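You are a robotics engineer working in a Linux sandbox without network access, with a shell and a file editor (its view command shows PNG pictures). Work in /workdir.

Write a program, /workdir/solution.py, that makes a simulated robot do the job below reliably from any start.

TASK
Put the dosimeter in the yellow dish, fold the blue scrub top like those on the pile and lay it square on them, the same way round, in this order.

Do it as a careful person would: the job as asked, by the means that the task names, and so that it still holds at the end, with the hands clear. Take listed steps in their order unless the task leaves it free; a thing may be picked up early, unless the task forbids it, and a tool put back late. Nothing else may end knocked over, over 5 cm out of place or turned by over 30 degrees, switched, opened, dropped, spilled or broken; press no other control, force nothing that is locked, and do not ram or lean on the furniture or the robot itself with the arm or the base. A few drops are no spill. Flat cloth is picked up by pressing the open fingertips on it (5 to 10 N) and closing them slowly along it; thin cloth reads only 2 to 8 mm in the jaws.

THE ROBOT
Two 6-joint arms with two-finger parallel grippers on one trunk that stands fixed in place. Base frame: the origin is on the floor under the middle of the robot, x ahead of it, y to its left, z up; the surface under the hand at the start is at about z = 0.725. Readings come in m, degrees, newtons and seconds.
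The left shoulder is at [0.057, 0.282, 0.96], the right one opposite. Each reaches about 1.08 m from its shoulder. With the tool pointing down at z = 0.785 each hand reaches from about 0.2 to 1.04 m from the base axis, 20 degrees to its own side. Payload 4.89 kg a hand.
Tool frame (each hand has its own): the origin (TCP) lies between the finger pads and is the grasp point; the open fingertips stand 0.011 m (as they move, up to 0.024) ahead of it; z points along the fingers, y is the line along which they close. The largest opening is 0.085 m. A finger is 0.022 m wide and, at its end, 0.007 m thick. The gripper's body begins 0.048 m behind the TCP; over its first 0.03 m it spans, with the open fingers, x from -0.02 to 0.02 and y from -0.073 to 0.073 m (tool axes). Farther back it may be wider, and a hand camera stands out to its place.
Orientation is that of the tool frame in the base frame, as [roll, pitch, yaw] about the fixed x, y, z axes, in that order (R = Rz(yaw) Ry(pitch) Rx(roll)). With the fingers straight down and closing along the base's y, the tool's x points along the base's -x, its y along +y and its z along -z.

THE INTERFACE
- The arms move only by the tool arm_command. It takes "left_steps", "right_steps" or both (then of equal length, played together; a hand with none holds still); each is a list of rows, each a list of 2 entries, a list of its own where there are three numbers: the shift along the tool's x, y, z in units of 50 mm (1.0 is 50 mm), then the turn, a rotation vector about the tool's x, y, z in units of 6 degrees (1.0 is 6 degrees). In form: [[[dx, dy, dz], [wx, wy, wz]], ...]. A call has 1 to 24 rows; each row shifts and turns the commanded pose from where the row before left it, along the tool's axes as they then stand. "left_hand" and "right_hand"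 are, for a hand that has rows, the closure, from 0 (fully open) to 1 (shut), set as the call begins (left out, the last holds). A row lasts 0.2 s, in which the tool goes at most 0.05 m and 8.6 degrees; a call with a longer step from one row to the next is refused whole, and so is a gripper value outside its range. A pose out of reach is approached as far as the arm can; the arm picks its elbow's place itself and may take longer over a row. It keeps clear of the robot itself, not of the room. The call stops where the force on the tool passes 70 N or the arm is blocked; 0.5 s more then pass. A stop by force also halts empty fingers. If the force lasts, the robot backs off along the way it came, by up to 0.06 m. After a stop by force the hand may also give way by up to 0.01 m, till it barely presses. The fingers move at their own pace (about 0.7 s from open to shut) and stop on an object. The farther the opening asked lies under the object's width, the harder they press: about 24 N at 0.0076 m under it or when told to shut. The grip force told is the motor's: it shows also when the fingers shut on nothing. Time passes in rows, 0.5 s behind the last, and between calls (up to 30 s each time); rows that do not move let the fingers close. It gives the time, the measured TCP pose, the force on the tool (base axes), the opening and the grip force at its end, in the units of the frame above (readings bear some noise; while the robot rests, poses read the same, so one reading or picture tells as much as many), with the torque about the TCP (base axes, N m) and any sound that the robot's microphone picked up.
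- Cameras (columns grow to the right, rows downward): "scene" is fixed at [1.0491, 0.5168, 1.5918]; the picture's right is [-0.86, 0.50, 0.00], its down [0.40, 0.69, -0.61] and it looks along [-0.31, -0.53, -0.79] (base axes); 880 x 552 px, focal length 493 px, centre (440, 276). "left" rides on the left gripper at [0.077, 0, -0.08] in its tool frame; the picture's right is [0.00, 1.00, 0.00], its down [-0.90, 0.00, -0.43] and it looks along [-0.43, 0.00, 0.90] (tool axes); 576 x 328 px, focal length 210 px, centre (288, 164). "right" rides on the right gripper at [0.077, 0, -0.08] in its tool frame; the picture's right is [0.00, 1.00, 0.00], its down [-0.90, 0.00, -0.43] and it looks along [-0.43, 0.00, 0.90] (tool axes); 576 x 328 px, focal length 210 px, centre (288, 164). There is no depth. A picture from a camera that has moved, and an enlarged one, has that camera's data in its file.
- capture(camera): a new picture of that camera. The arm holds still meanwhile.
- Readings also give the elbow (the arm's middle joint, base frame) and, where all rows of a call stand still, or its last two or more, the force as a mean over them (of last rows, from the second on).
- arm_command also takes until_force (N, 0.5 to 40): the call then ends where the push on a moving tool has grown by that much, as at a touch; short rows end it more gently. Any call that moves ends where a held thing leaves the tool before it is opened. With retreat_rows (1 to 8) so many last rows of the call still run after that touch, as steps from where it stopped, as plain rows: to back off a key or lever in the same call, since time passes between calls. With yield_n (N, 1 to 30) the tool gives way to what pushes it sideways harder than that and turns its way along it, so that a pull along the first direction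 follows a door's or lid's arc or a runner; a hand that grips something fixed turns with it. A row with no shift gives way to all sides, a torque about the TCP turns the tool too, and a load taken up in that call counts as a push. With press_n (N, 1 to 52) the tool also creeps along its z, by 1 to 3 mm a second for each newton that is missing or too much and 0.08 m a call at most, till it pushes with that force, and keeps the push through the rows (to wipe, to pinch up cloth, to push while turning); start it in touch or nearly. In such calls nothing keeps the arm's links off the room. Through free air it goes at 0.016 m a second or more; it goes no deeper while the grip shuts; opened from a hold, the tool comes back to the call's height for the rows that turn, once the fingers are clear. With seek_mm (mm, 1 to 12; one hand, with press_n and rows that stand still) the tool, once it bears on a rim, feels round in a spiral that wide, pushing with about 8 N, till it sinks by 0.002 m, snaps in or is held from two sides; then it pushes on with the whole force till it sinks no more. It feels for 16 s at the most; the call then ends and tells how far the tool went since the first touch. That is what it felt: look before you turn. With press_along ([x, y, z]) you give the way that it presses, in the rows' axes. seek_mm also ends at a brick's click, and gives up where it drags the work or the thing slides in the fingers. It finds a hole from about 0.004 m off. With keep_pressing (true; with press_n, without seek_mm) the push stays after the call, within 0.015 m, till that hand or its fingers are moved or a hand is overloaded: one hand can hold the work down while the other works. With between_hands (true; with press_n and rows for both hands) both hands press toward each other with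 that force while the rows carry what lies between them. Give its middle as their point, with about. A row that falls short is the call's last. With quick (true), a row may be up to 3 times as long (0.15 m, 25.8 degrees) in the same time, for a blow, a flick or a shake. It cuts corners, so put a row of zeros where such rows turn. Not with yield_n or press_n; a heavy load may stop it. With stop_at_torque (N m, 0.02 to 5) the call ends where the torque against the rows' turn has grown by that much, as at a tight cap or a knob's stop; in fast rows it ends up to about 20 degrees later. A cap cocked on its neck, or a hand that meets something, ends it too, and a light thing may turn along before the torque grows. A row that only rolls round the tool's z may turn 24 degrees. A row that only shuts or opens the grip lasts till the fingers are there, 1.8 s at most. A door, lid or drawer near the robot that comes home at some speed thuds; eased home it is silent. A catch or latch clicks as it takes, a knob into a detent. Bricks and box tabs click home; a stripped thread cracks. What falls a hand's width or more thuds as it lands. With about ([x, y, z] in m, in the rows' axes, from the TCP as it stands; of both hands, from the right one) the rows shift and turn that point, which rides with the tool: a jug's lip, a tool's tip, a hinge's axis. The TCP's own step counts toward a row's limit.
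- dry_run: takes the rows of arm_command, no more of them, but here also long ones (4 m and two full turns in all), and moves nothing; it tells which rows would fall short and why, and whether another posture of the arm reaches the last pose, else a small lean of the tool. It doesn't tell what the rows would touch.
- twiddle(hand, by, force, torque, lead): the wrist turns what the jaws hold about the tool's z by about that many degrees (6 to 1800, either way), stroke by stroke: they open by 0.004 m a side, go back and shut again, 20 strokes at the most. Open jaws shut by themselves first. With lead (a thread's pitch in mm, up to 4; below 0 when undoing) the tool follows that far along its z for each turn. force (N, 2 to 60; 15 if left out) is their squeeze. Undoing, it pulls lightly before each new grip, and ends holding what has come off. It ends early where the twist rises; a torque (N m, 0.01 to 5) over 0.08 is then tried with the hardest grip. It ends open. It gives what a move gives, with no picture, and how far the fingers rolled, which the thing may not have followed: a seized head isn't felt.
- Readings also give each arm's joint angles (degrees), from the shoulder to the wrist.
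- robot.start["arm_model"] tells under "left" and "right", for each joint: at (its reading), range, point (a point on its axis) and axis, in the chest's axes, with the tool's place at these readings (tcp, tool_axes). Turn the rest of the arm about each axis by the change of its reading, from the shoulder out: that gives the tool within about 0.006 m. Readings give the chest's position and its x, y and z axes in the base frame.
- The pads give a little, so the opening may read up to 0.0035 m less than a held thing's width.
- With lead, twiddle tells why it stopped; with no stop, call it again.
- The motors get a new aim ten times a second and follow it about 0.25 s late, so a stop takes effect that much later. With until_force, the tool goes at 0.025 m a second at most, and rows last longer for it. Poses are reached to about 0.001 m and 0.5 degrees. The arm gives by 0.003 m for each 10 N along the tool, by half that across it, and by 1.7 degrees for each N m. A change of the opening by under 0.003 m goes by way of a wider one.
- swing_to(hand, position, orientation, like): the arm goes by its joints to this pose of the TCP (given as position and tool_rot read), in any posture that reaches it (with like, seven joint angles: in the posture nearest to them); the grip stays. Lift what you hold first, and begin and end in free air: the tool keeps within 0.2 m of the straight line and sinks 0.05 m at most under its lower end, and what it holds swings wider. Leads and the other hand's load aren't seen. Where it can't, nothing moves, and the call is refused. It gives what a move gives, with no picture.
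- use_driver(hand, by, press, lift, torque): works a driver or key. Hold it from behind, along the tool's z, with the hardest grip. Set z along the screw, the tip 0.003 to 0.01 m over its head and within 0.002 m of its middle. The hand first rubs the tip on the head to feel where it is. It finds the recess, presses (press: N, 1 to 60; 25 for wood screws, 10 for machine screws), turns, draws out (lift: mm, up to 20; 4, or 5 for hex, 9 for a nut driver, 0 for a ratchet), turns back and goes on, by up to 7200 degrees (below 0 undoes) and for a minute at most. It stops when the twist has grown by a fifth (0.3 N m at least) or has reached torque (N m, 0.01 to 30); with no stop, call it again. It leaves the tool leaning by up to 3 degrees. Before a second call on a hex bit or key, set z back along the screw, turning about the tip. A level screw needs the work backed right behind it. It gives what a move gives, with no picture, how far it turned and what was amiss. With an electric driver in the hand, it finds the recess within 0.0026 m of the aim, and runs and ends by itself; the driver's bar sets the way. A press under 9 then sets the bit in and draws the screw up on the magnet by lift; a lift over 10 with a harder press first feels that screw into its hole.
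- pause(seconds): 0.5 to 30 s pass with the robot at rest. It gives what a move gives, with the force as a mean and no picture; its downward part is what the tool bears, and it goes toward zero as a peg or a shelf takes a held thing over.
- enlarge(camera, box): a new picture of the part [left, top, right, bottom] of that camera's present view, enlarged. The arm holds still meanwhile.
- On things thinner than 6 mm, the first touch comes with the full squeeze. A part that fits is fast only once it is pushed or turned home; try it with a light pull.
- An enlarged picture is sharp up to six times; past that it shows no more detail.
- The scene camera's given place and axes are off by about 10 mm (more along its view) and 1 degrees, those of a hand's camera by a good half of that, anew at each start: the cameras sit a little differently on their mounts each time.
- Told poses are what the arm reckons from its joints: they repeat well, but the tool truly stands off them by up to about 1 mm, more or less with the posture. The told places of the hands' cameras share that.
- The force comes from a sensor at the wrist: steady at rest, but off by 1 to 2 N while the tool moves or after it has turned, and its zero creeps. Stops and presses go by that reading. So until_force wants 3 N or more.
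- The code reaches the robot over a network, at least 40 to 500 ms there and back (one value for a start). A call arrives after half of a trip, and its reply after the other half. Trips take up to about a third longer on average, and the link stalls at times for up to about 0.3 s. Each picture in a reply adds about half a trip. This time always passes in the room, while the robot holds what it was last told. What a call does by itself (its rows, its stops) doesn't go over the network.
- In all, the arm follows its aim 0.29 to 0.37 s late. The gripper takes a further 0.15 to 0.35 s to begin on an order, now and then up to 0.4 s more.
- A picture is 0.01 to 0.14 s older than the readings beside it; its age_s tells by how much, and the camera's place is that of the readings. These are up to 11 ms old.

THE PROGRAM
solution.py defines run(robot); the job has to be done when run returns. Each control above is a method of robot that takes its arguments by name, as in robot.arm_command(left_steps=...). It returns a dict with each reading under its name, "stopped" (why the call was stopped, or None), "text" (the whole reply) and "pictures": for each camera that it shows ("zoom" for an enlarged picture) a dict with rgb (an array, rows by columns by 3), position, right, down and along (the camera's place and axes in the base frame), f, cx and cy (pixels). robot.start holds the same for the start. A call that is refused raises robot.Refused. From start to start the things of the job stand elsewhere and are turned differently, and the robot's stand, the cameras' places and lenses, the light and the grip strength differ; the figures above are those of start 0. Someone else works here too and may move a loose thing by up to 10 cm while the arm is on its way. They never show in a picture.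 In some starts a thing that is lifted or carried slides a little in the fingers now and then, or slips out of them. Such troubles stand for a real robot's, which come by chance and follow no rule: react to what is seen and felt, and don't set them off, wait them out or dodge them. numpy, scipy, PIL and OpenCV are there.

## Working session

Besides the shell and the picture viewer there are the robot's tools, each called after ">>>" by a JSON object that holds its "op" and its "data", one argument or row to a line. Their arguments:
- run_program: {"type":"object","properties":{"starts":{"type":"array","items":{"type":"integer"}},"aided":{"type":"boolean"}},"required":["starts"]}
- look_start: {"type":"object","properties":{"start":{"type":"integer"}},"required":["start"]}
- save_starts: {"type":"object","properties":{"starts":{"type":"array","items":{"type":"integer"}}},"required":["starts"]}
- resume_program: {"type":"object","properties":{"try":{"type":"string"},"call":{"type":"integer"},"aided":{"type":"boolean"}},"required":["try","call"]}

Start 0 reads:
t: 0.0
left_position: [0.6691, 0.2742, 1.0253]
left_tool_rot: [-180.0, 0.0, 179.9]
left_force: [0.0, 0.0, 0.0]
left_ft_torque: [0.0, 0.0, 0.0]
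left_finger_gap: 0.0851
left_gripper_force: 0.0
left_joint angles: [1.1, 18.0, 0.0, 86.3, 104.3, 90.0, 1.0]
left_elbow: [0.1919, 0.4101, 1.3639]
right_position: [0.6155, -0.277, 1.0043]
right_tool_rot: [180.0, -0.1, 179.9]
right_force: [0.0, 0.0, 0.0]
right_ft_torque: [0.0, 0.0, 0.0]
right_finger_gap: 0.0851
right_gripper_force: 0.0
right_joint angles: [0.9, 12.0, 0.0, 97.3, 109.2, 90.0, 1.0]
right_elbow: [0.148, -0.4119, 1.3759]
chest position: [0.0001, 0.0, 0.9599]
chest axes: [[1.0, -0.0004, 0.0], [0.0004, 1.0, 0.0], [0.0, 0.0, 1.0]]
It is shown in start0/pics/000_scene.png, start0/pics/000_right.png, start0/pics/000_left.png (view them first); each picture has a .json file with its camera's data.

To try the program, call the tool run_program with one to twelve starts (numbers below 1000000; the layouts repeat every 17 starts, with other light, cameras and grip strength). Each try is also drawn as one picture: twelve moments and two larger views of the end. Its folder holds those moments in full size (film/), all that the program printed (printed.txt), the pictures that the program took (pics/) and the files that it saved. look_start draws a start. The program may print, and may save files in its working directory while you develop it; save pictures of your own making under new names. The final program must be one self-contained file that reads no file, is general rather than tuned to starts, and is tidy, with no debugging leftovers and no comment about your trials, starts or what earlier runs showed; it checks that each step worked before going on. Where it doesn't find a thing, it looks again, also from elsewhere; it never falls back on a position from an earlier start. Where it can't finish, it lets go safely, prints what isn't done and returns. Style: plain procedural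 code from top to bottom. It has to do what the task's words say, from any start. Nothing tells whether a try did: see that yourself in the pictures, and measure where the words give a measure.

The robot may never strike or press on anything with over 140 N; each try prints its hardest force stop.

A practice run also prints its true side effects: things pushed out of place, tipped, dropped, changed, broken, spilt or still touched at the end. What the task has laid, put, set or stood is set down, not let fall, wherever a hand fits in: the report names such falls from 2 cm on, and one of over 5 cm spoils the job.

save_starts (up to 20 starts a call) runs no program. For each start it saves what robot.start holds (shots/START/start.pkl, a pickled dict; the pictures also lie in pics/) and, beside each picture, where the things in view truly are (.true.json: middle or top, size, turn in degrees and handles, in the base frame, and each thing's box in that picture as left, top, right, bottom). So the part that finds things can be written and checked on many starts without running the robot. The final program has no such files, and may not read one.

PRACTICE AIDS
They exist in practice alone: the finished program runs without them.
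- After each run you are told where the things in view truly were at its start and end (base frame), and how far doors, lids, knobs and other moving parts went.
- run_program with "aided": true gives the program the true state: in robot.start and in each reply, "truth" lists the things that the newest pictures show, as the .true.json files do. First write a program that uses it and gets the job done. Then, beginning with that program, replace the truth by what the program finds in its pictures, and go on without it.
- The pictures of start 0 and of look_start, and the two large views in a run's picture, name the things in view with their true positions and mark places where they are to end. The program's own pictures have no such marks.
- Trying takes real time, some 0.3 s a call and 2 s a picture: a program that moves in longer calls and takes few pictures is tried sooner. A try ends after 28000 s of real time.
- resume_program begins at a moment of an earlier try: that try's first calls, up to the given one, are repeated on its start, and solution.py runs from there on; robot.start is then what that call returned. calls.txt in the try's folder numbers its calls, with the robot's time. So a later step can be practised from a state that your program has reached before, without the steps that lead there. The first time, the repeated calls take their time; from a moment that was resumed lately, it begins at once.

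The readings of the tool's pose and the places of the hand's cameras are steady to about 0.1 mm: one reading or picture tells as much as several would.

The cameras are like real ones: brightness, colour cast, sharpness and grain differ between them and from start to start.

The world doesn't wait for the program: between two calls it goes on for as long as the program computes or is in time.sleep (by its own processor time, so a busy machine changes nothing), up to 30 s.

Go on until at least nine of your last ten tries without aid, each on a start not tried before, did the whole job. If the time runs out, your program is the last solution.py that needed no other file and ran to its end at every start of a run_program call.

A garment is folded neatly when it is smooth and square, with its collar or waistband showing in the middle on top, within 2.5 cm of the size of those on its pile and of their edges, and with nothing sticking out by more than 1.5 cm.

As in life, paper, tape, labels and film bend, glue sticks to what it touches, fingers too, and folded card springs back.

```bash
cd /workdir; ls -laR . | head -50; cat start0/pics/*.json; nproc; free -g; python3 -c "import cv2, scipy, numpy; print(cv2.__version__, scipy.__version__, numpy.__version__)"; pip list 2>/dev/null
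```

```text
.:
total 16
drwxr-xr-x  4 agent agent 4096 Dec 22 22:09 .
drwxr-xr-x 22 root  root  4096 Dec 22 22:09 ..
drwxr-xr-x  2 agent agent 4096 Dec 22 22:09 pics
drwxr-xr-x  3 agent agent 4096 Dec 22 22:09 start0

./pics:
total 8
drwxr-xr-x 2 agent agent 4096 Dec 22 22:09 .
drwxr-xr-x 4 agent agent 4096 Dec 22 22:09 ..

./start0:
total 12
drwxr-xr-x 3 agent agent 4096 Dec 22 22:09 .
drwxr-xr-x 4 agent agent 4096 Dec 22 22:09 ..
drwxr-xr-x 2 agent agent 4096 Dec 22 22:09 pics

./start0/pics:
total 1264
drwxr-xr-x 2 agent agent   4096 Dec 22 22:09 .
drwxr-xr-x 3 agent agent   4096 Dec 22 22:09 ..
-rw-r--r-- 1 agent agent    197 Jan  1  1970 000_left.json
-rw-r--r-- 1 agent agent 230741 Jan  1  1970 000_left.png
-rw-r--r-- 1 agent agent    197 Jan  1  1970 000_right.json
-rw-r--r-- 1 agent agent 267795 Jan  1  1970 000_right.png
-rw-r--r-- 1 agent agent    196 Jan  1  1970 000_scene.json
-rw-r--r-- 1 agent agent 769551 Jan  1  1970 000_scene.png
{"position": [0.5921, 0.2749, 1.1053], "right": [0.0017, 1.0, -0.0017], "down": [0.9027, -0.0008, 0.4305], "along": [0.4305, -0.0023, -0.9027], "f": 209.6, "cx": 288.0, "cy": 164.0, "age_s": 0.088}{"position": [0.5388, -0.2761, 1.0848], "right": [0.0018, 1.0, -0.0007], "down": [0.9032, -0.0013, 0.4293], "along": [0.4293, -0.0014, -0.9032], "f": 209.6, "cx": 288.0, "cy": 164.0, "age_s": 0.11}{"position": [1.0491, 0.5168, 1.5918], "right": [-0.8643, 0.503, 0.0], "down": [0.3988, 0.6852, -0.6094], "along": [-0.3066, -0.5267, -0.7928], "f": 492.7, "cx": 440.0, "cy": 276.0, "age_s": 0.12}2
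               total        used        free      shared  buff/cache   available
Mem:               3           0           3           0           0           3
Swap:              0           0           0
4.12.0 1.16.1 2.3.5
```

View /workdir/start0/pics/000_scene.png

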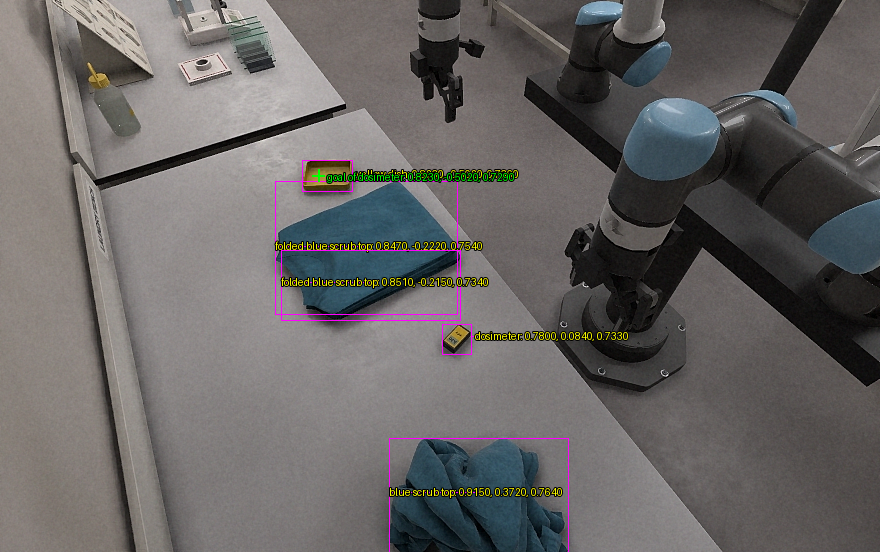

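View /workdir/start0/pics/000_right.png

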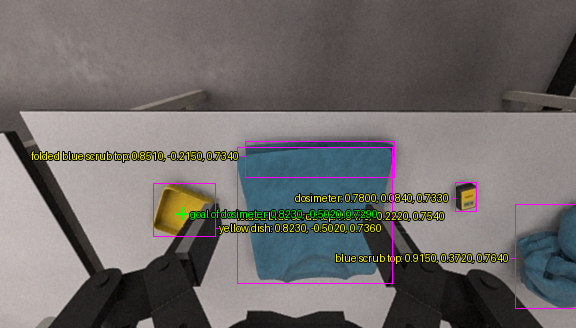

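View /workdir/start0/pics/000_left.png

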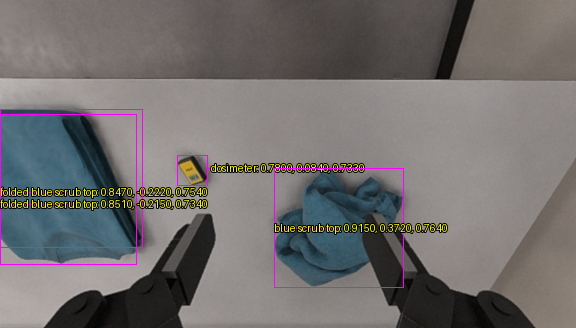

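>>> {"op": "save_starts", "data": {
  "starts": [0,1,2,3,4,5,6,7,8,9,10,11,12,13,14,15,16]
}}

```text
shots/0: start.pkl, pics/000_scene.true.json, pics/000_right.true.json, pics/000_left.true.json
shots/1: start.pkl, pics/000_scene.true.json, pics/000_right.true.json, pics/000_left.true.json
shots/2: start.pkl, pics/000_scene.true.json, pics/000_right.true.json, pics/000_left.true.json
shots/3: start.pkl, pics/000_scene.true.json, pics/000_right.true.json, pics/000_left.true.json
shots/4: start.pkl, pics/000_scene.true.json, pics/000_right.true.json, pics/000_left.true.json
shots/5: start.pkl, pics/000_scene.true.json, pics/000_right.true.json, pics/000_left.true.json
shots/6: start.pkl, pics/000_scene.true.json, pics/000_right.true.json, pics/000_left.true.json
shots/7: start.pkl, pics/000_scene.true.json, pics/000_right.true.json, pics/000_left.true.json
shots/8: start.pkl, pics/000_scene.true.json, pics/000_right.true.json, pics/000_left.true.json
shots/9: start.pkl, pics/000_scene.true.json, pics/000_right.true.json, pics/000_left.true.json
shots/10: start.pkl, pics/000_scene.true.json, pics/000_right.true.json, pics/000_left.true.json
shots/11: start.pkl, pics/000_scene.true.json, pics/000_right.true.json, pics/000_left.true.json
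shots/12: start.pkl, pics/000_scene.true.json, pics/000_right.true.json, pics/000_left.true.json
shots/13: start.pkl, pics/000_scene.true.json, pics/000_right.true.json, pics/000_left.true.json
shots/14: start.pkl, pics/000_scene.true.json, pics/000_right.true.json, pics/000_left.true.json
shots/15: start.pkl, pics/000_scene.true.json, pics/000_right.true.json, pics/000_left.true.json
shots/16: start.pkl, pics/000_scene.true.json, pics/000_right.true.json, pics/000_left.true.json
```

```bash
cd /workdir; ls shots/0 shots/0/pics; cat shots/0/pics/000_scene.true.json; python3 -c "
import pickle
d=pickle.load(open('shots/0/start.pkl','rb'))
for k,v in d.items():
    if k!='pictures': print(k, v)
print({k:{a:(b if a!='rgb' else b.shape) for a,b in v.items()} for k,v in d['pictures'].items()})
"
python3 - <<'E'
import pickle, numpy as np, cv2
ims=[]
for s in range(17):
    d=pickle.load(open(f'/workdir/shots/{s}/start.pkl','rb'))
    im=d['pictures']['scene']['rgb'].copy()
    im=cv2.resize(im,(660,414),interpolation=cv2.INTER_AREA)
    cv2.putText(im,str(s),(10,30),0,1,(255,0,0),2)
    ims.append(im)
ims.append(ims[0]*0)
for k in range(2):
    a=np.vstack([np.hstack(ims[k*9+r*3:k*9+r*3+3]) for r in range(3)])
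    cv2.imwrite(f'/workdir/pics/all{k}.png',a[...,::-1])
E
python3 -c "
import importlib
for m in ['numba','torch','sklearn','skimage','matplotlib','mujoco','jax','cffi','Cython']:
    try: importlib.import_module(m); print(m,'ok')
    except Exception as e: print(m,'no')
"; which gcc g++ cc clang; python3 --version
```

```text
shots/0:
pics
start.pkl

shots/0/pics:
000_left.json
000_left.png
000_left.true.json
000_right.json
000_right.png
000_right.true.json
000_scene.json
000_scene.png
000_scene.true.json
{"time_s": 0.0, "things": [{"name": "dosimeter", "centre": [0.78, 0.084, 0.733], "size": [0.032, 0.056, 0.017], "yaw": -70.0, "tilt": 0, "foot_top_z": [0.725, 0.742], "box": [442, 324, 471, 354]}, {"name": "dosimeter dish", "top": [0.823, -0.502, 0.729], "size": [0.094, 0.114], "yaw": -117.0}, {"name": "blue scrub top", "centre": [0.915, 0.372, 0.764], "corners": [[0.939, 0.247, 0.771], [1.057, 0.346, 0.728], [0.839, 0.517, 0.738], [0.775, 0.348, 0.73]], "top_z": 0.837, "own_corners": [[0.805, 0.446, 0.727], [0.875, 0.402, 0.727], [0.886, 0.309, 0.726], [0.868, 0.509, 0.726]], "lies_open": 0.14, "neck": [1.03, 0.333, 0.727], "box": [389, 438, 568, 552]}, {"name": "folded blue scrub top", "centre": [0.847, -0.222, 0.754], "size": [0.286, 0.372, 0.02], "yaw": -86.0, "tilt": 0, "foot_top_z": [0.745, 0.764], "box": [275, 181, 457, 314]}, {"name": "folded blue scrub top", "centre": [0.851, -0.215, 0.734], "size": [0.286, 0.372, 0.02], "yaw": -88.0, "tilt": 0, "foot_top_z": [0.721, 0.747], "box": [281, 250, 460, 320]}, {"name": "yellow dish", "centre": [0.823, -0.502, 0.736], "size": [0.1, 0.12, 0.022], "yaw": -117.0, "tilt": 0, "foot_top_z": [0.725, 0.747], "box": [302, 160, 352, 191]}]}stopped None
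text t: 0.0
left_position: [0.6691, 0.2742, 1.0253]
left_tool_rot: [-180.0, 0.0, 179.9]
left_force: [0.0, 0.0, 0.0]
left_ft_torque: [0.0, 0.0, 0.0]
left_finger_gap: 0.0851
left_gripper_force: 0.0
left_joint angles: [1.1, 18.0, 0.0, 86.3, 104.3, 90.0, 1.0]
left_elbow: [0.1919, 0.4101, 1.3639]
right_position: [0.6155, -0.277, 1.0043]
right_tool_rot: [180.0, -0.1, 179.9]
right_force: [0.0, 0.0, 0.0]
right_ft_torque: [0.0, 0.0, 0.0]
right_finger_gap: 0.0851
right_gripper_force: 0.0
right_joint angles: [0.9, 12.0, 0.0, 97.3, 109.2, 90.0, 1.0]
right_elbow: [0.148, -0.4119, 1.3759]
chest position: [0.0001, 0.0, 0.9599]
chest axes: [[1.0, -0.0004, 0.0], [0.0004, 1.0, 0.0], [0.0, 0.0, 1.0]]
t 0.0
left_position [0.6691, 0.2742, 1.0253]
left_tool_rot [-180.0, 0.0, 179.9]
left_force [0.0, 0.0, 0.0]
left_ft_torque [0.0, 0.0, 0.0]
left_finger_gap 0.0851
left_gripper_force 0.0
left_joint angles [1.1, 18.0, 0.0, 86.3, 104.3, 90.0, 1.0]
left_elbow [0.1919, 0.4101, 1.3639]
right_position [0.6155, -0.277, 1.0043]
right_tool_rot [180.0, -0.1, 179.9]
right_force [0.0, 0.0, 0.0]
right_ft_torque [0.0, 0.0, 0.0]
right_finger_gap 0.0851
right_gripper_force 0.0
right_joint angles [0.9, 12.0, 0.0, 97.3, 109.2, 90.0, 1.0]
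right_elbow [0.148, -0.4119, 1.3759]
chest position [0.0001, 0.0, 0.9599]
chest axes [[1.0, -0.0004, 0.0], [0.0004, 1.0, 0.0], [0.0, 0.0, 1.0]]
arm_model {'left': {'at': [1.08, 18.04, 0.0, 86.27, 104.34, 90.0, 1.04], 'range': [[-170.0, 170.0], [-95.0, 112.0], [0.0, 0.0], [2.0, 164.0], [-66.0, 273.0], [-170.0, 170.0], [-175.0, 175.0]], 'point': [[0.06, 0.42, 0.0], [0.0574, 0.282, 0.0], [0.0574, 0.282, 0.0], [0.1915, 0.4105, 0.4041], [0.5712, 0.4033, 0.3072], [0.5688, 0.2764, 0.3072], [0.6689, 0.2745, 0.2073]], 'axis': [[0.0, 0.0, -1.0], [0.0189, 0.9998, 0.0], [0.0, 0.0, 0.0], [0.0189, 0.9998, 0.0], [-0.0189, -0.9998, 0.0], [0.9998, -0.0189, 0.0005], [-0.0005, 0.0001, 1.0]], 'slides': [False, False, False, False, False, False, False], 'tcp': [0.669, 0.2745, 0.0652], 'tool_axes': [[-1.0, 0.0007, -0.0005], [0.0007, 1.0, -0.0001], [0.0005, -0.0001, -1.0]]}, 'right': {'at': [0.94, 11.97, 0.0, 97.28, 109.19, 89.97, 0.97], 'range': [[-170.0, 170.0], [-95.0, 112.0], [0.0, 0.0], [2.0, 164.0], [-66.0, 273.0], [-170.0, 170.0], [-175.0, 175.0]], 'point': [[0.06, -0.42, 0.0], [0.0578, -0.282, 0.0], [0.0578, -0.282, 0.0], [0.148, -0.4116, 0.4158], [0.5181, -0.4055, 0.2865], [0.516, -0.2785, 0.2865], [0.6159, -0.2769, 0.1864]], 'axis': [[0.0, 0.0, 1.0], [-0.0163, 0.9999, 0.0], [0.0, 0.0, 0.0], [-0.0163, 0.9999, 0.0], [0.0163, -0.9999, 0.0], [-0.9999, -0.0163, 0.001], [-0.001, 0.0006, -1.0]], 'slides': [False, False, False, False, False, False, False], 'tcp': [0.6157, -0.2768, 0.0444], 'tool_axes': [[-1.0, 0.0006, 0.001], [0.0006, 1.0, 0.0006], [-0.001, 0.0006, -1.0]]}}
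{'scene': {'position': array([1.0491, 0.5168, 1.5918]), 'right': array([-0.8643,  0.503 ,  0.    ]), 'down': array([ 0.3988,  0.6852, -0.6094]), 'along': array([-0.3066, -0.5267, -0.7928]), 'f': 492.7, 'cx': 440.0, 'cy': 276.0, 'age_s': 0.12, 'rgb': (552, 880, 3)}, 'right': {'position': array([ 0.5388, -0.2761,  1.0848]), 'right': array([ 1.8e-03,  1.0e+00, -7.0e-04]), 'down': array([ 0.9032, -0.0013,  0.4293]), 'along': array([ 0.4293, -0.0014, -0.9032]), 'f': 209.6, 'cx': 288.0, 'cy': 164.0, 'age_s': 0.11, 'rgb': (328, 576, 3)}, 'left': {'position': array([0.5921, 0.2749, 1.1053]), 'right': array([ 0.0017,  1.    , -0.0017]), 'down': array([ 9.027e-01, -8.000e-04,  4.305e-01]), 'along': array([ 0.4305, -0.0023, -0.9027]), 'f': 209.6, 'cx': 288.0, 'cy': 164.0, 'age_s': 0.088, 'rgb': (328, 576, 3)}}
numba no
torch no
sklearn no
skimage no
matplotlib no
mujoco ok
jax no
cffi no
Cython no
Python 3.13.15which: no gcc in (/usr/local/sbin:/usr/local/bin:/usr/sbin:/usr/bin:/sbin:/bin)
which: no g++ in (/usr/local/sbin:/usr/local/bin:/usr/sbin:/usr/bin:/sbin:/bin)
which: no cc in (/usr/local/sbin:/usr/local/bin:/usr/sbin:/usr/bin:/sbin:/bin)
which: no clang in (/usr/local/sbin:/usr/local/bin:/usr/sbin:/usr/bin:/sbin:/bin)
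```

View /workdir/pics/all0.png

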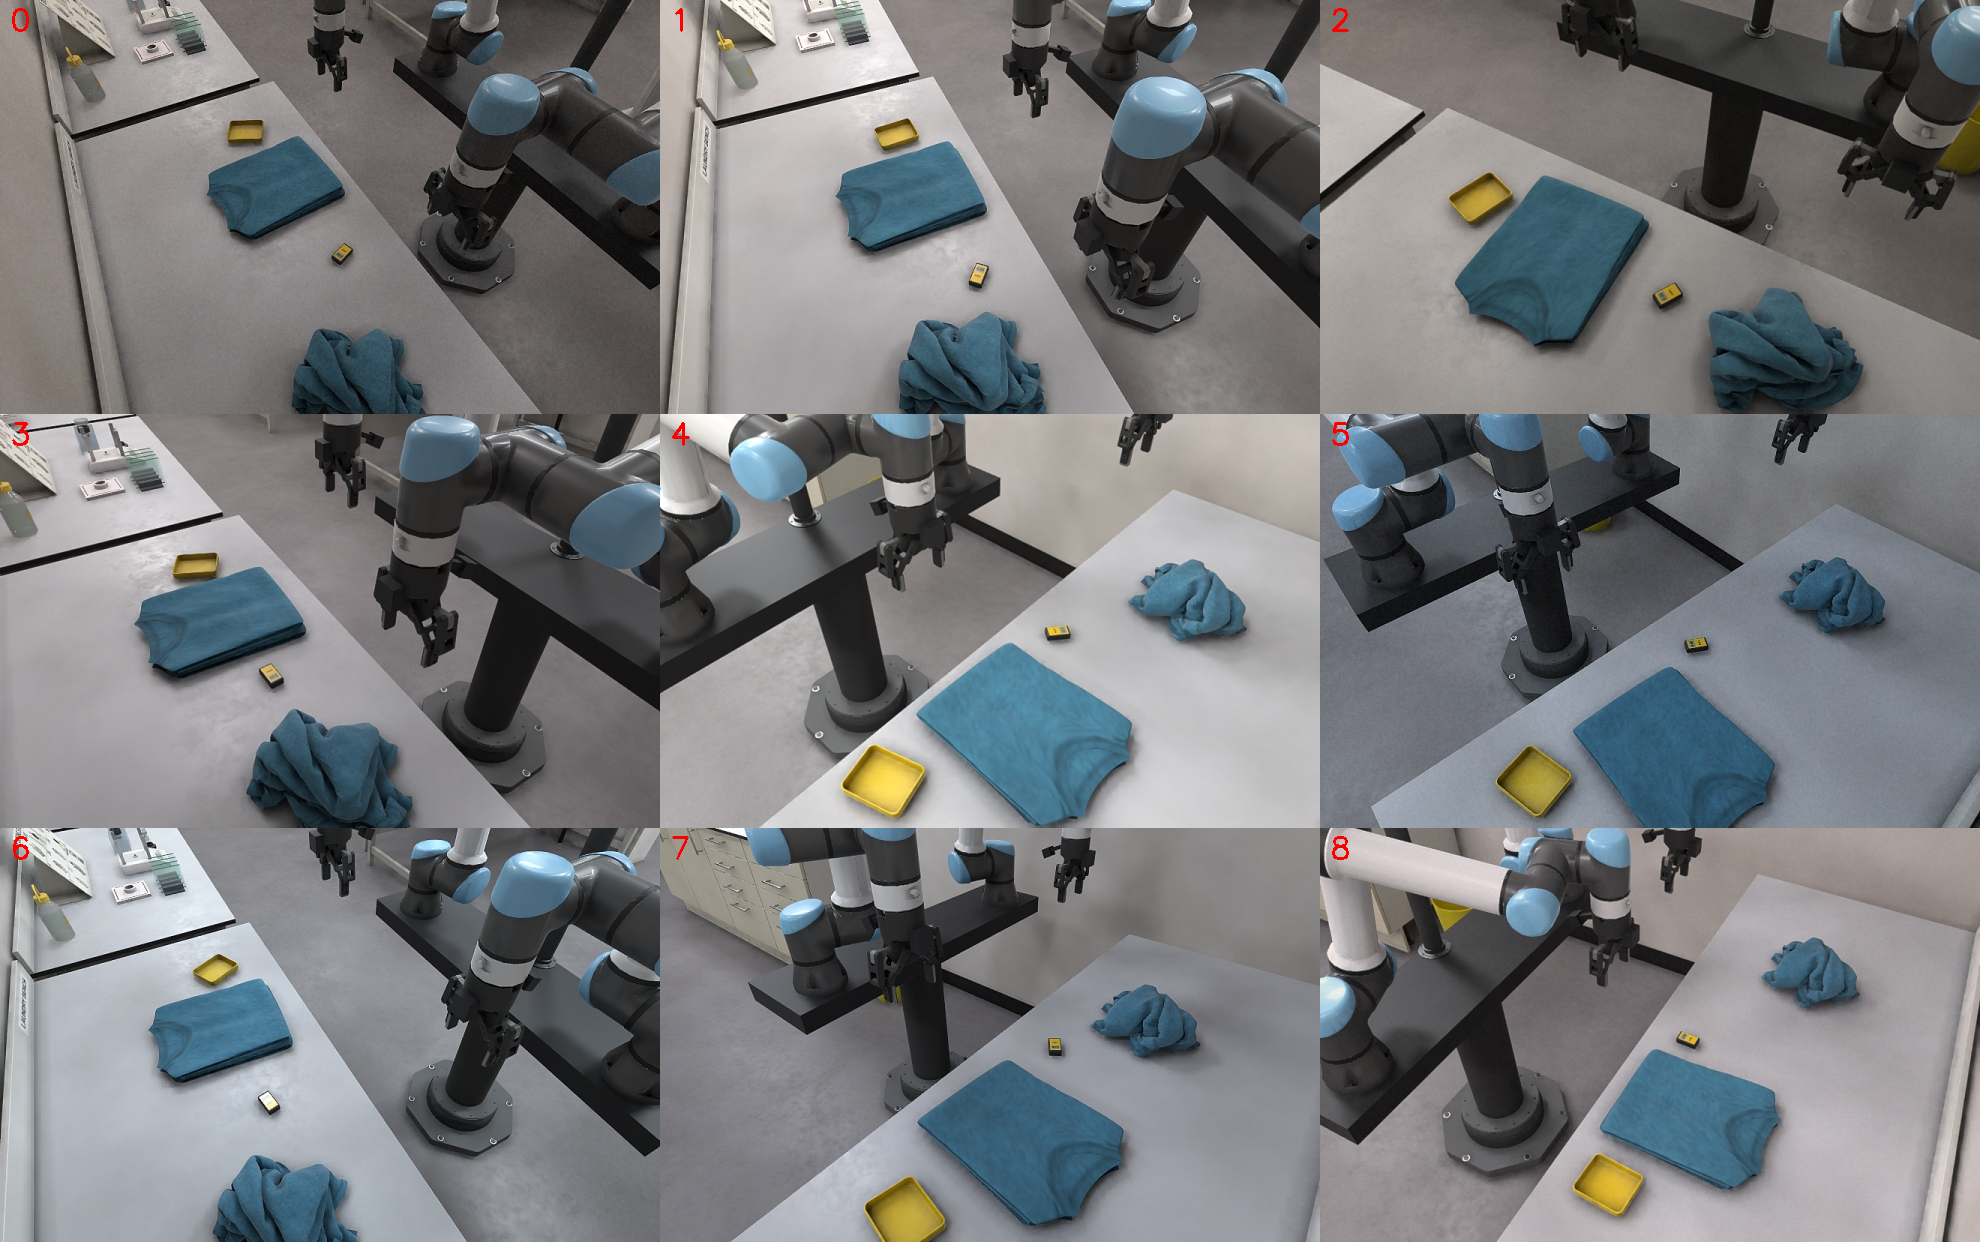

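View /workdir/pics/all1.png

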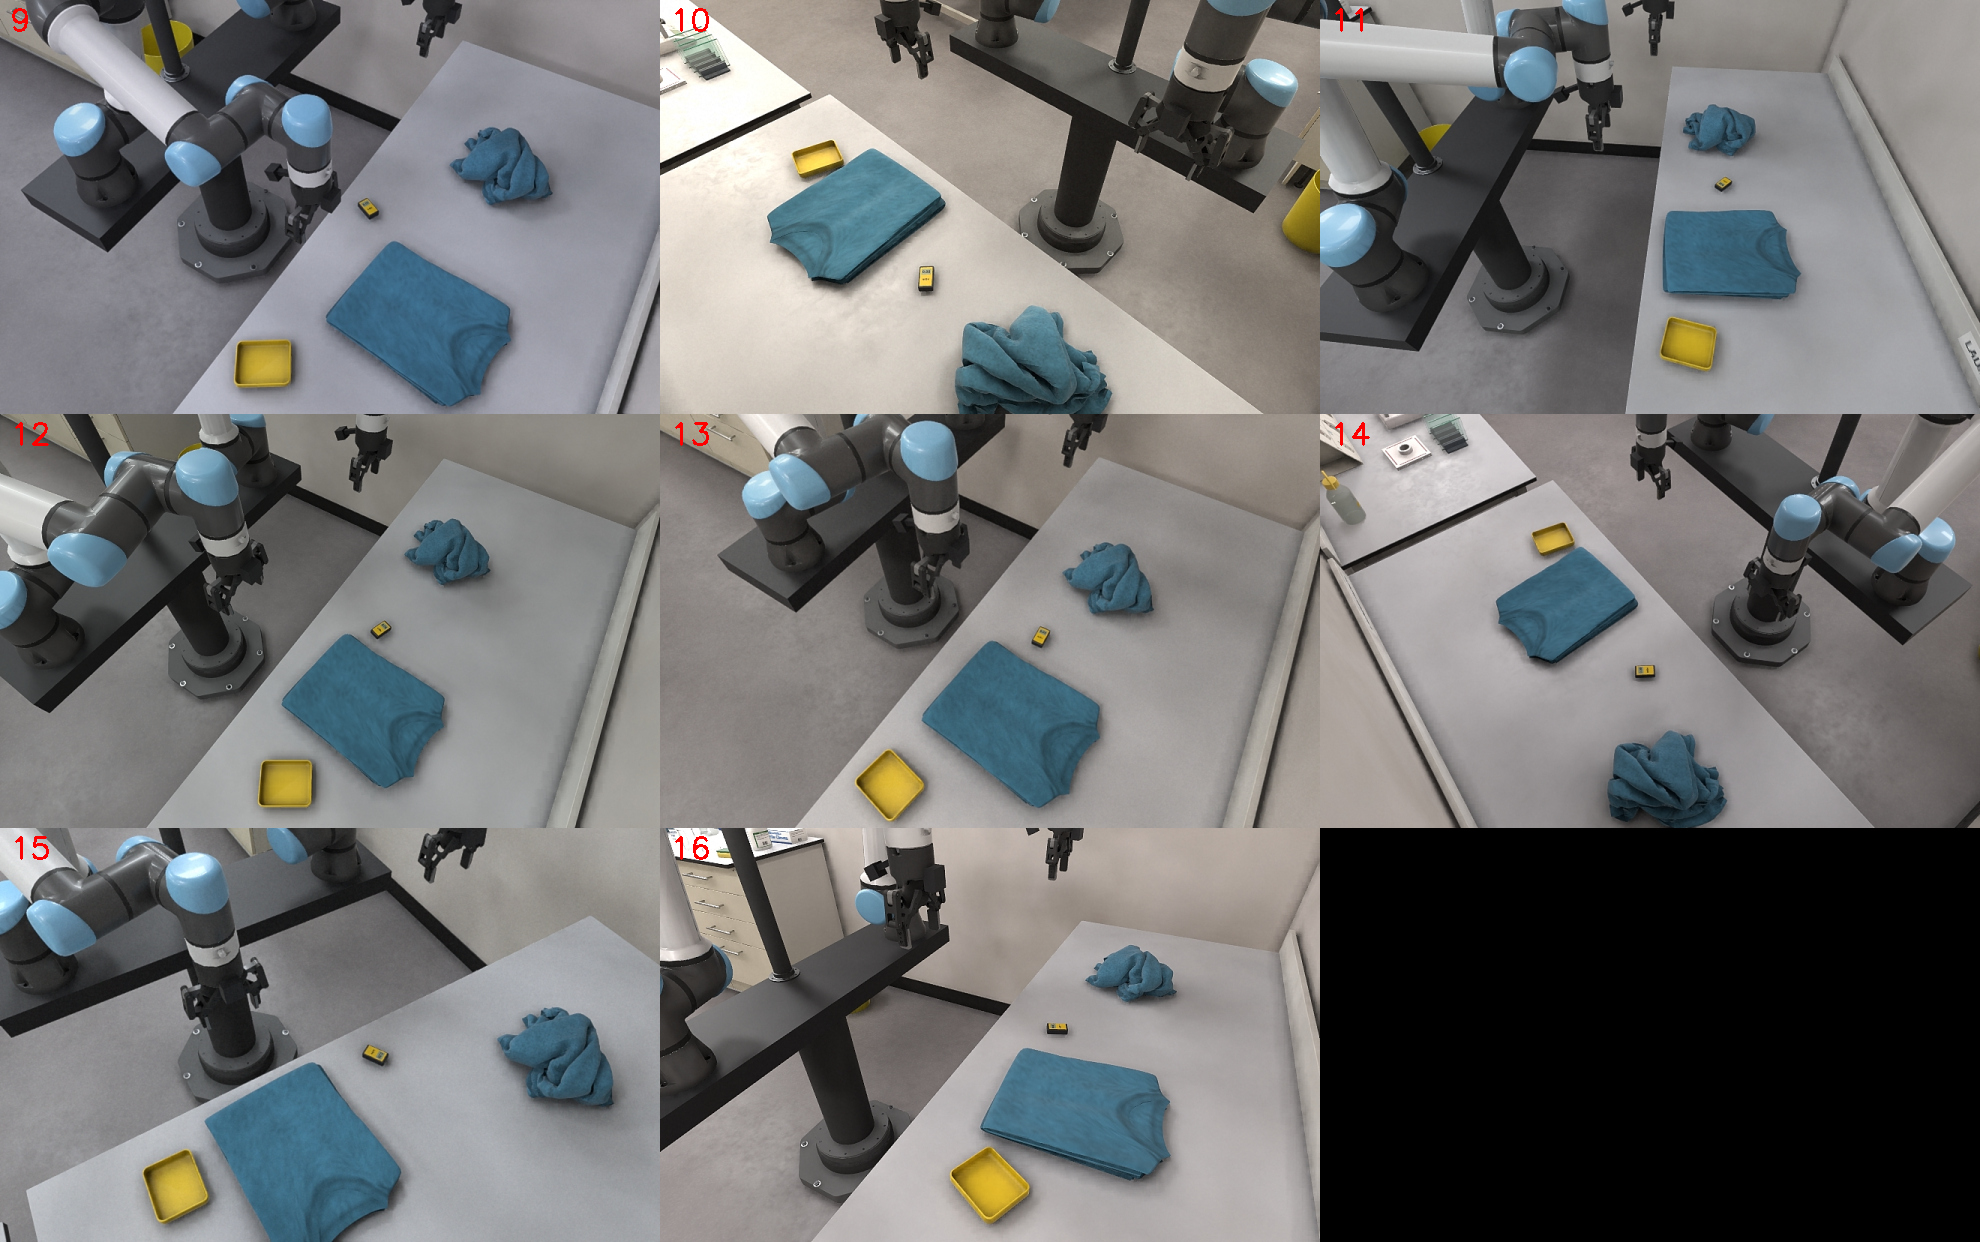

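```bash
mkdir -p /workdir/dev; cd /workdir/dev; cat > vis.py <<'E'
import pickle, json, numpy as np, cv2
def proj(p,P):
    d=np.asarray(P,float)-np.asarray(p['position']); z=d@np.asarray(p['along'])
    return np.stack([p['cx']+p['f']*(d@np.asarray(p['right']))/z, p['cy']+p['f']*(d@np.asarray(p['down']))/z],-1), z
def ortho(p,z=0.725,x0=0.4,x1=1.5,y0=-0.9,y1=1.2,res=0.003):
    xs=np.arange(x1,x0,-res); ys=np.arange(y1,y0,-res)
    X,Y=np.meshgrid(xs,ys,indexing='ij')
    uv,d=proj(p,np.stack([X,Y,np.full_like(X,z)],-1))
    uv[d<0.02]=-10
    return cv2.remap(p['rgb'],(uv[...,0]-.5).astype('f4'),(uv[...,1]-.5).astype('f4'),cv2.INTER_LINEAR)
def grid(im,x0=0.4,x1=1.5,y0=-0.9,y1=1.2,res=0.003,step=0.1):
    o=im.copy()
    for x in np.arange(np.ceil(x0/step)*step,x1,step):
        r=int(round((x1-x)/res)); cv2.line(o,(0,r),(o.shape[1],r),(255,255,0),1)
    for y in np.arange(np.ceil(y0/step)*step,y1,step):
        c=int(round((y1-y)/res)); cv2.line(o,(c,0),(c,o.shape[0]),(255,255,0),1)
    o=cv2.addWeighted(o,0.25,im,0.75,0)
    for x in np.arange(np.ceil(x0/step)*step,x1,step):
        r=int(round((x1-x)/res)); cv2.putText(o,'%.1f'%x,(0,r),0,0.35,(255,0,0),1)
    for y in np.arange(np.ceil(y0/step)*step,y1,step):
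        c=int(round((y1-y)/res)); cv2.putText(o,'%.1f'%y,(c-8,10),0,0.35,(255,0,0),1)
    return o
def load(path):
    p=json.load(open(path.replace('.png','.json'))); p['rgb']=cv2.imread(path)[...,::-1].copy()
    for k in ('position','right','down','along'): p[k]=np.array(p[k])
    return p
def save(path,im): cv2.imwrite(path,im[...,::-1] if im.ndim==3 else im)
E
python3 - <<'E'
from vis import *
ims=[]
for s in [0,4,5,7,12,13,14,16]:
    d=pickle.load(open(f'/workdir/shots/{s}/start.pkl','rb'))
    im=grid(ortho(d['pictures']['scene']))
    for y in (0.42,-0.42):
        for r in (0.92,1.05):
            cv2.circle(im,(int((1.2-y)/.003),int((1.5-.06)/.003)),int(r/.003),(255,0,255),1)
    cv2.putText(im,str(s),(30,50),0,1,(255,0,0),2)
    ims.append(im)
save('../pics/ortho.png',np.vstack([np.hstack(ims[i:i+2]) for i in range(0,8,2)]))
E
```

```text
(no output)
```

View /workdir/pics/ortho.png

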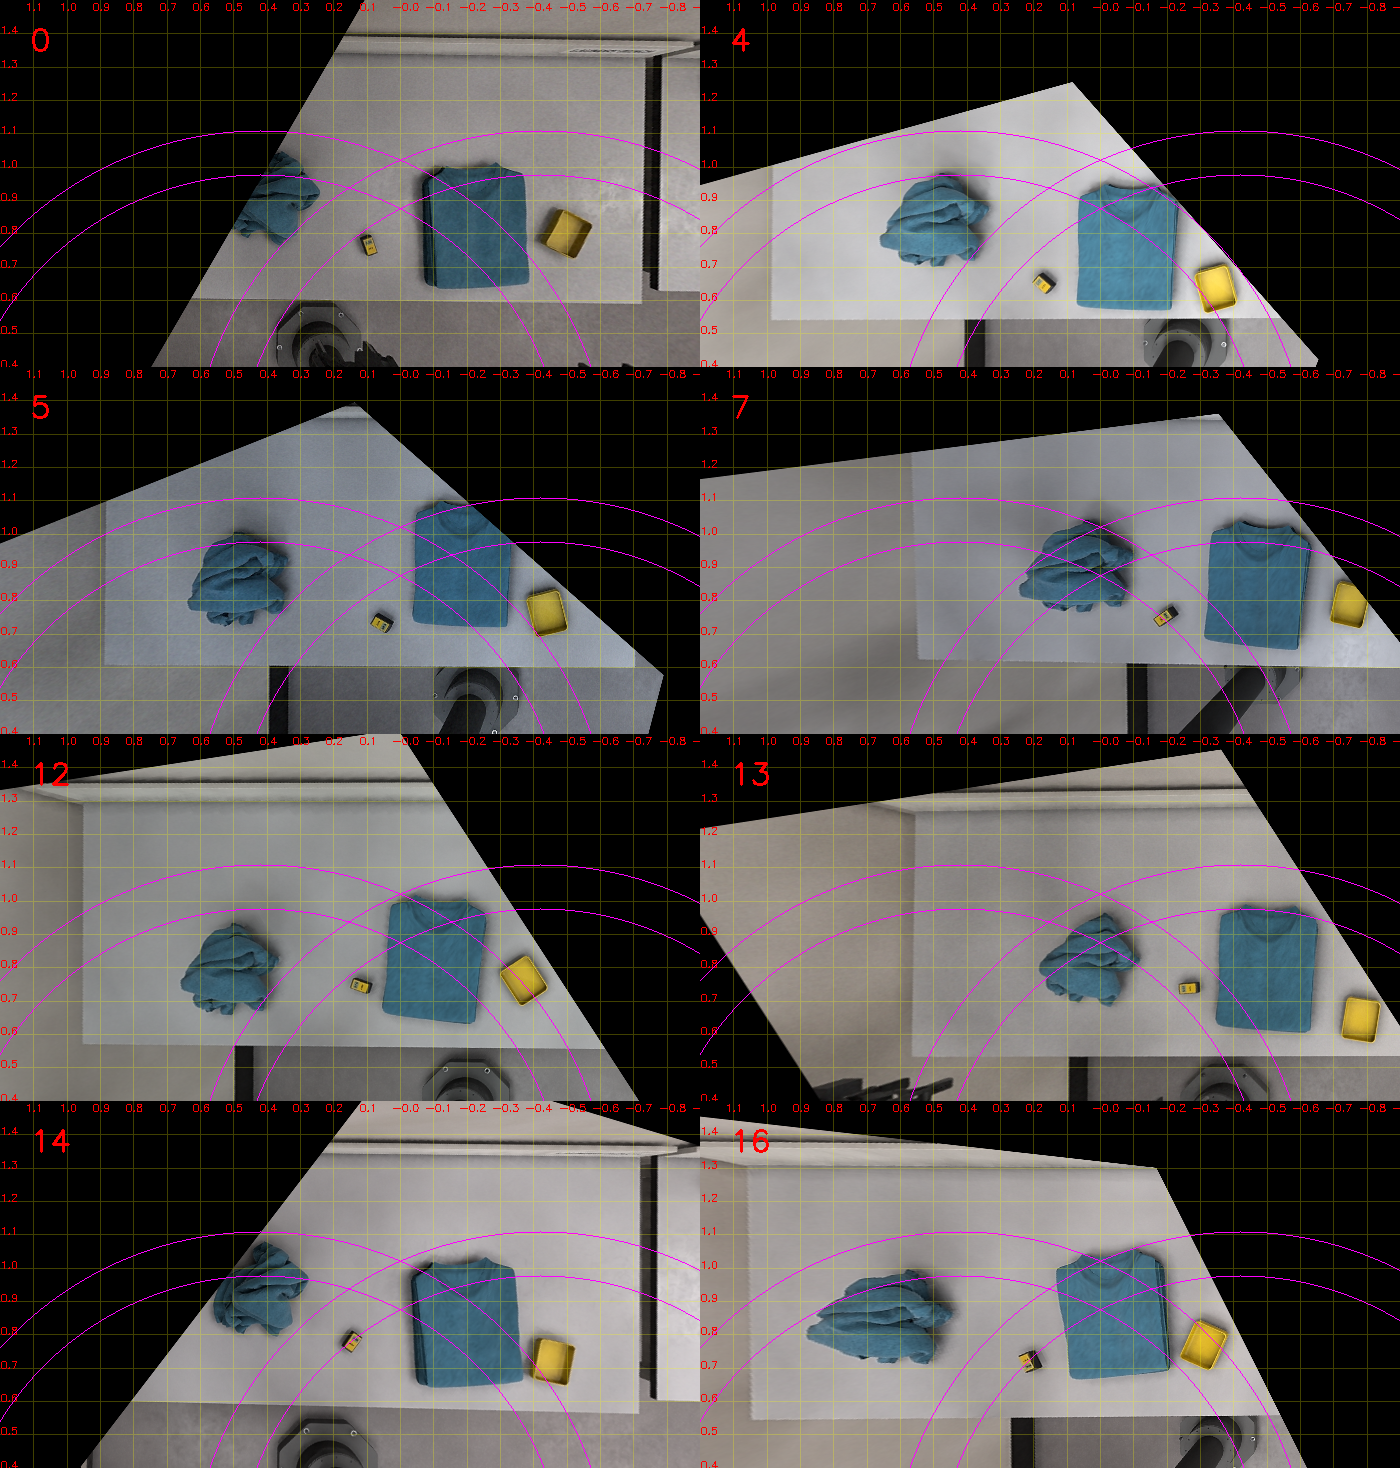

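```bash
cd /workdir/dev; cat > lib0.py <<'E'
import time
import numpy as np
import cv2
from scipy.spatial.transform import Rotation as Rot

S = {}

def note(r):
    S['r'] = r
    return r

def pose(hand):
    r = S['r']
    return np.array(r[hand + '_position'], float), Rot.from_euler('xyz', r[hand + '_tool_rot'], degrees=True).as_matrix()

def tool(yaw=0.0, lean=0.0, toward=0.0):
    a = np.radians(toward)
    tilt = Rot.from_rotvec(np.radians(lean) * np.array([np.sin(a), -np.cos(a), 0]))
    return (tilt * Rot.from_euler('z', yaw, degrees=True)).as_matrix() @ np.diag([-1., 1, -1])

def move(left=None, right=None, step=0.045, turn=8.0, grip=None, **kw):
    robot = S['robot']
    ways = {h: ([w] if isinstance(w, tuple) else w) for h, w in (('left', left), ('right', right)) if w is not None}
    cur = {h: pose(h) for h in ways}
    rows = {h: [] for h in ways}
    for k in range(max(len(w) for w in ways.values())):
        seg = {}
        n = 1
        for h, w in ways.items():
            p, R = w[min(k, len(w) - 1)]
            p = np.array(p, float)
            R = cur[h][1] if R is None else R
            rv = Rot.from_matrix(cur[h][1].T @ R).as_rotvec()
            seg[h] = (p, R, rv)
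            n = max(n, int(np.ceil(np.linalg.norm(p - cur[h][0]) / step)), int(np.ceil(np.degrees(np.linalg.norm(rv)) / turn)))
        for h, (p, R, rv) in seg.items():
            p0, Rk = cur[h]
            for i in range(n):
                rows[h].append([(Rk.T @ (p - p0) / n / 0.05).tolist(), (np.degrees(rv) / n / 6).tolist()])
                Rk = Rk @ Rot.from_rotvec(rv / n).as_matrix()
            cur[h] = (p, R)
    n = len(next(iter(rows.values())))
    for i in range(0, n, 24):
        a = {h + '_steps': r[i:i + 24] for h, r in rows.items()}
        if grip is not None and i == 0:
            a.update({h + '_hand': grip for h in rows})
        t0 = time.time(); s0 = S['r']['t']
        r = note(robot.arm_command(**a, **kw))
        print('  call %d rows sim %.1f real %.1f t=%.1f' % (len(next(iter(a.values()))), r['t'] - s0, time.time() - t0, r['t']), [(h, r[h + '_position'], r[h + '_force'], r[h + '_finger_gap']) for h in rows], r['stopped'], flush=True)
        if r['stopped']:
            break
    return r

def still(hands, n=1, grip=None, **kw):
    a = {h + '_steps': [[[0, 0, 0], [0, 0, 0]]] * n for h in hands}
    if grip is not None:
        a.update({h + '_hand': grip for h in hands})
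    t0 = time.time(); s0 = S['r']['t']
    r = note(S['robot'].arm_command(**a, **kw))
    print('  still %d rows sim %.1f real %.1f t=%.1f' % (n, r['t'] - s0, time.time() - t0, r['t']), [(h, r[h + '_position'], r[h + '_force'], r[h + '_finger_gap'], r[h + '_gripper_force']) for h in hands], r['stopped'], flush=True)
    return r

def shot(cam):
    t0 = time.time()
    r = S['robot'].capture(camera=cam)
    print('  shot', cam, 'real %.1f' % (time.time() - t0), [t for t in r.get('truth', []) if t['name'] == 'blue scrub top'], flush=True)
    S['truth'] = r.get('truth')
    return r['pictures'][cam]

def true(name, r=None):
    return [t for t in (r or S['truth']) if t['name'] == name][0]
E
cat > e1.py <<'E'

def run(robot):
    S['robot'] = robot; note(robot.start); S['truth'] = robot.start['truth']
    print(S['truth'])
    c = np.array(true('blue scrub top')['centre'])
    pc = np.array(true('folded blue scrub top')['centre'])
    r = move(left=([c[0], c[1], 0.90], tool()), right=([pc[0], pc[1], 1.0], tool(0, -15)))
    print(r['text']); print(r.keys(), r['pictures'].keys())
    robot.enlarge(camera='right', box=[150, 60, 430, 320])
    r = move(left=([c[0], c[1], 0.795], None))
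    still(['left'], 1, grip=1.0)
    move(left=([0.75, 0.3, 1.2], tool(0, 30)), right=([0.5, -0.3, 1.2], tool(70, 40, 70)))
    shot('scene')
    r = move(left=([0.72, 0.3, 1.5], tool(0, 80)))
    print(r['text'])
    shot('scene'); shot('right'); shot('left')
    t0 = time.time(); r = robot.pause(seconds=3); print(time.time() - t0, r['text'])
E
cat lib0.py e1.py > ../solution.py
```

```text
(no output)
```

>>> {"op": "run_program", "data": {
  "starts": [4],
  "aided": true
}}

```text
start 4: the program ran to its end; ended at 15 s after 11 calls; force stops 0; side effects: scrub top is still touched; picture: runs/002_start4/film.png
truly, at the start (base frame, m): dosimeter middle [0.672, 0.161, 0.733], turned -41.0 degrees; dosimeter dish top [0.657, -0.351, 0.729], turned -74.0 degrees; blue scrub top middle [0.86, 0.448, 0.764], its own corners (two of the hem, then the upper outer ends) [[0.731, 0.475, 0.727], [0.812, 0.461, 0.727], [0.856, 0.378, 0.726], [0.766, 0.558, 0.726]], the middle of its top edge [0.982, 0.453, 0.727], 14% lying open; folded blue scrub top middle [0.786, -0.095, 0.754], turned -92.0 degrees; folded blue scrub top middle [0.791, -0.095, 0.734], turned -95.0 degrees; yellow dish middle [0.657, -0.351, 0.736], turned -74.0 degrees
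truly, at the end (base frame, m): dosimeter middle [0.672, 0.161, 0.733], turned -41.0 degrees; dosimeter dish top [0.657, -0.351, 0.729], turned -74.0 degrees; blue scrub top middle [0.78, 0.301, 1.409], its own corners (two of the hem, then the upper outer ends) [[0.79, 0.345, 1.273], [0.82, 0.282, 1.358], [0.813, 0.252, 1.304], [0.755, 0.349, 1.215]], the middle of its top edge [0.872, 0.35, 1.284], 9% lying open
_finger_gap: 0.0092
left_gripper_force: 42.5
left_joint angles: [-2.1, 1.5, 0.0, 79.8, 161.3, 87.9, -0.1]
left_elbow: [0.071, 0.4131, 1.3848]
right_position: [0.5014, -0.3002, 1.2004]
right_tool_rot: [-179.9, 40.0, -110.0]
right_force: [2.0, 0.6, -0.6]
right_ft_torque: [0.1, 0.21, 0.13]
right_finger_gap: 0.0853
right_gripper_force: 0.1
right_joint angles: [-24.1, -17.3, 0.0, 103.5, 82.9, 50.1, -95.3]
right_elbow: [-0.0521, -0.3621, 1.3661]
left joints allow a turn about the tool's z of: [170.0, -170.0]
chest position: [0.0001, -0.0001, 0.9599]
chest axes: [[1.0, 0.0, -0.0001], [0.0, 1.0, 0.0], [0.0001, 0.0, 1.0]]
  shot scene real 2.6 [{'name': 'blue scrub top', 'centre': [0.78, 0.301, 1.409], 'corners': [[0.776, 0.202, 1.319], [0.89, 0.312, 1.338], [0.805, 0.403, 1.27], [0.684, 0.312, 1.462]], 'top_z': 1.547, 'own_corners': [[0.789, 0.344, 1.273], [0.82, 0.281, 1.359], [0.812, 0.251, 1.304], [0.755, 0.347, 1.215]], 'lies_open': 0.09, 'neck': [0.871, 0.349, 1.284]}]
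  shot right real 3.8 [{'name': 'blue scrub top', 'centre': [0.78, 0.301, 1.409], 'corners': [[0.777, 0.202, 1.319], [0.88, 0.243, 1.326], [0.804, 0.404, 1.27], [0.684, 0.312, 1.462]], 'top_z': 1.547, 'own_corners': [[0.788, 0.345, 1.273], [0.82, 0.282, 1.358], [0.812, 0.252, 1.304], [0.753, 0.348, 1.215]], 'lies_open': 0.09, 'neck': [0.87, 0.35, 1.284]}]
  shot left real 3.0 [{'name': 'blue scrub top', 'centre': [0.78, 0.301, 1.409], 'corners': [[0.778, 0.202, 1.318], [0.891, 0.314, 1.338], [0.793, 0.406, 1.265], [0.684, 0.312, 1.462]], 'top_z': 1.547, 'own_corners': [[0.791, 0.346, 1.273], [0.821, 0.282, 1.359], [0.813, 0.252, 1.304], [0.754, 0.351, 1.215]], 'lies_open': 0.09, 'neck': [0.872, 0.351, 1.285]}]
53.15945553779602 t: 15.4
left_position: [0.719, 0.3008, 1.5002]
left_tool_rot: [-178.2, 79.9, -178.3]
left_force: [-2.1, -1.6, -3.6]
left_mean force: [-2.09, -1.27, -3.6]
left_ft_torque: [0.11, -0.27, 0.22]
left_finger_gap: 0.0092
left_gripper_force: 41.9
left_joint angles: [-2.1, 1.5, 0.0, 79.8, 161.2, 87.9, -0.1]
left_elbow: [0.071, 0.4131, 1.3848]
right_position: [0.5013, -0.3002, 1.2005]
right_tool_rot: [-179.9, 40.0, -110.0]
right_force: [2.4, 0.4, -0.9]
right_mean force: [2.19, 0.45, -0.63]
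right_ft_torque: [0.13, 0.25, 0.16]
right_finger_gap: 0.0853
right_gripper_force: 0.0
right_joint angles: [-24.1, -17.3, 0.0, 103.5, 82.9, 50.1, -95.3]
right_elbow: [-0.0521, -0.3621, 1.3661]
chest position: [-0.0, -0.0001, 0.9599]
chest axes: [[1.0, 0.0, 0.0], [0.0, 1.0, 0.0], [0.0, 0.0, 1.0]]
```

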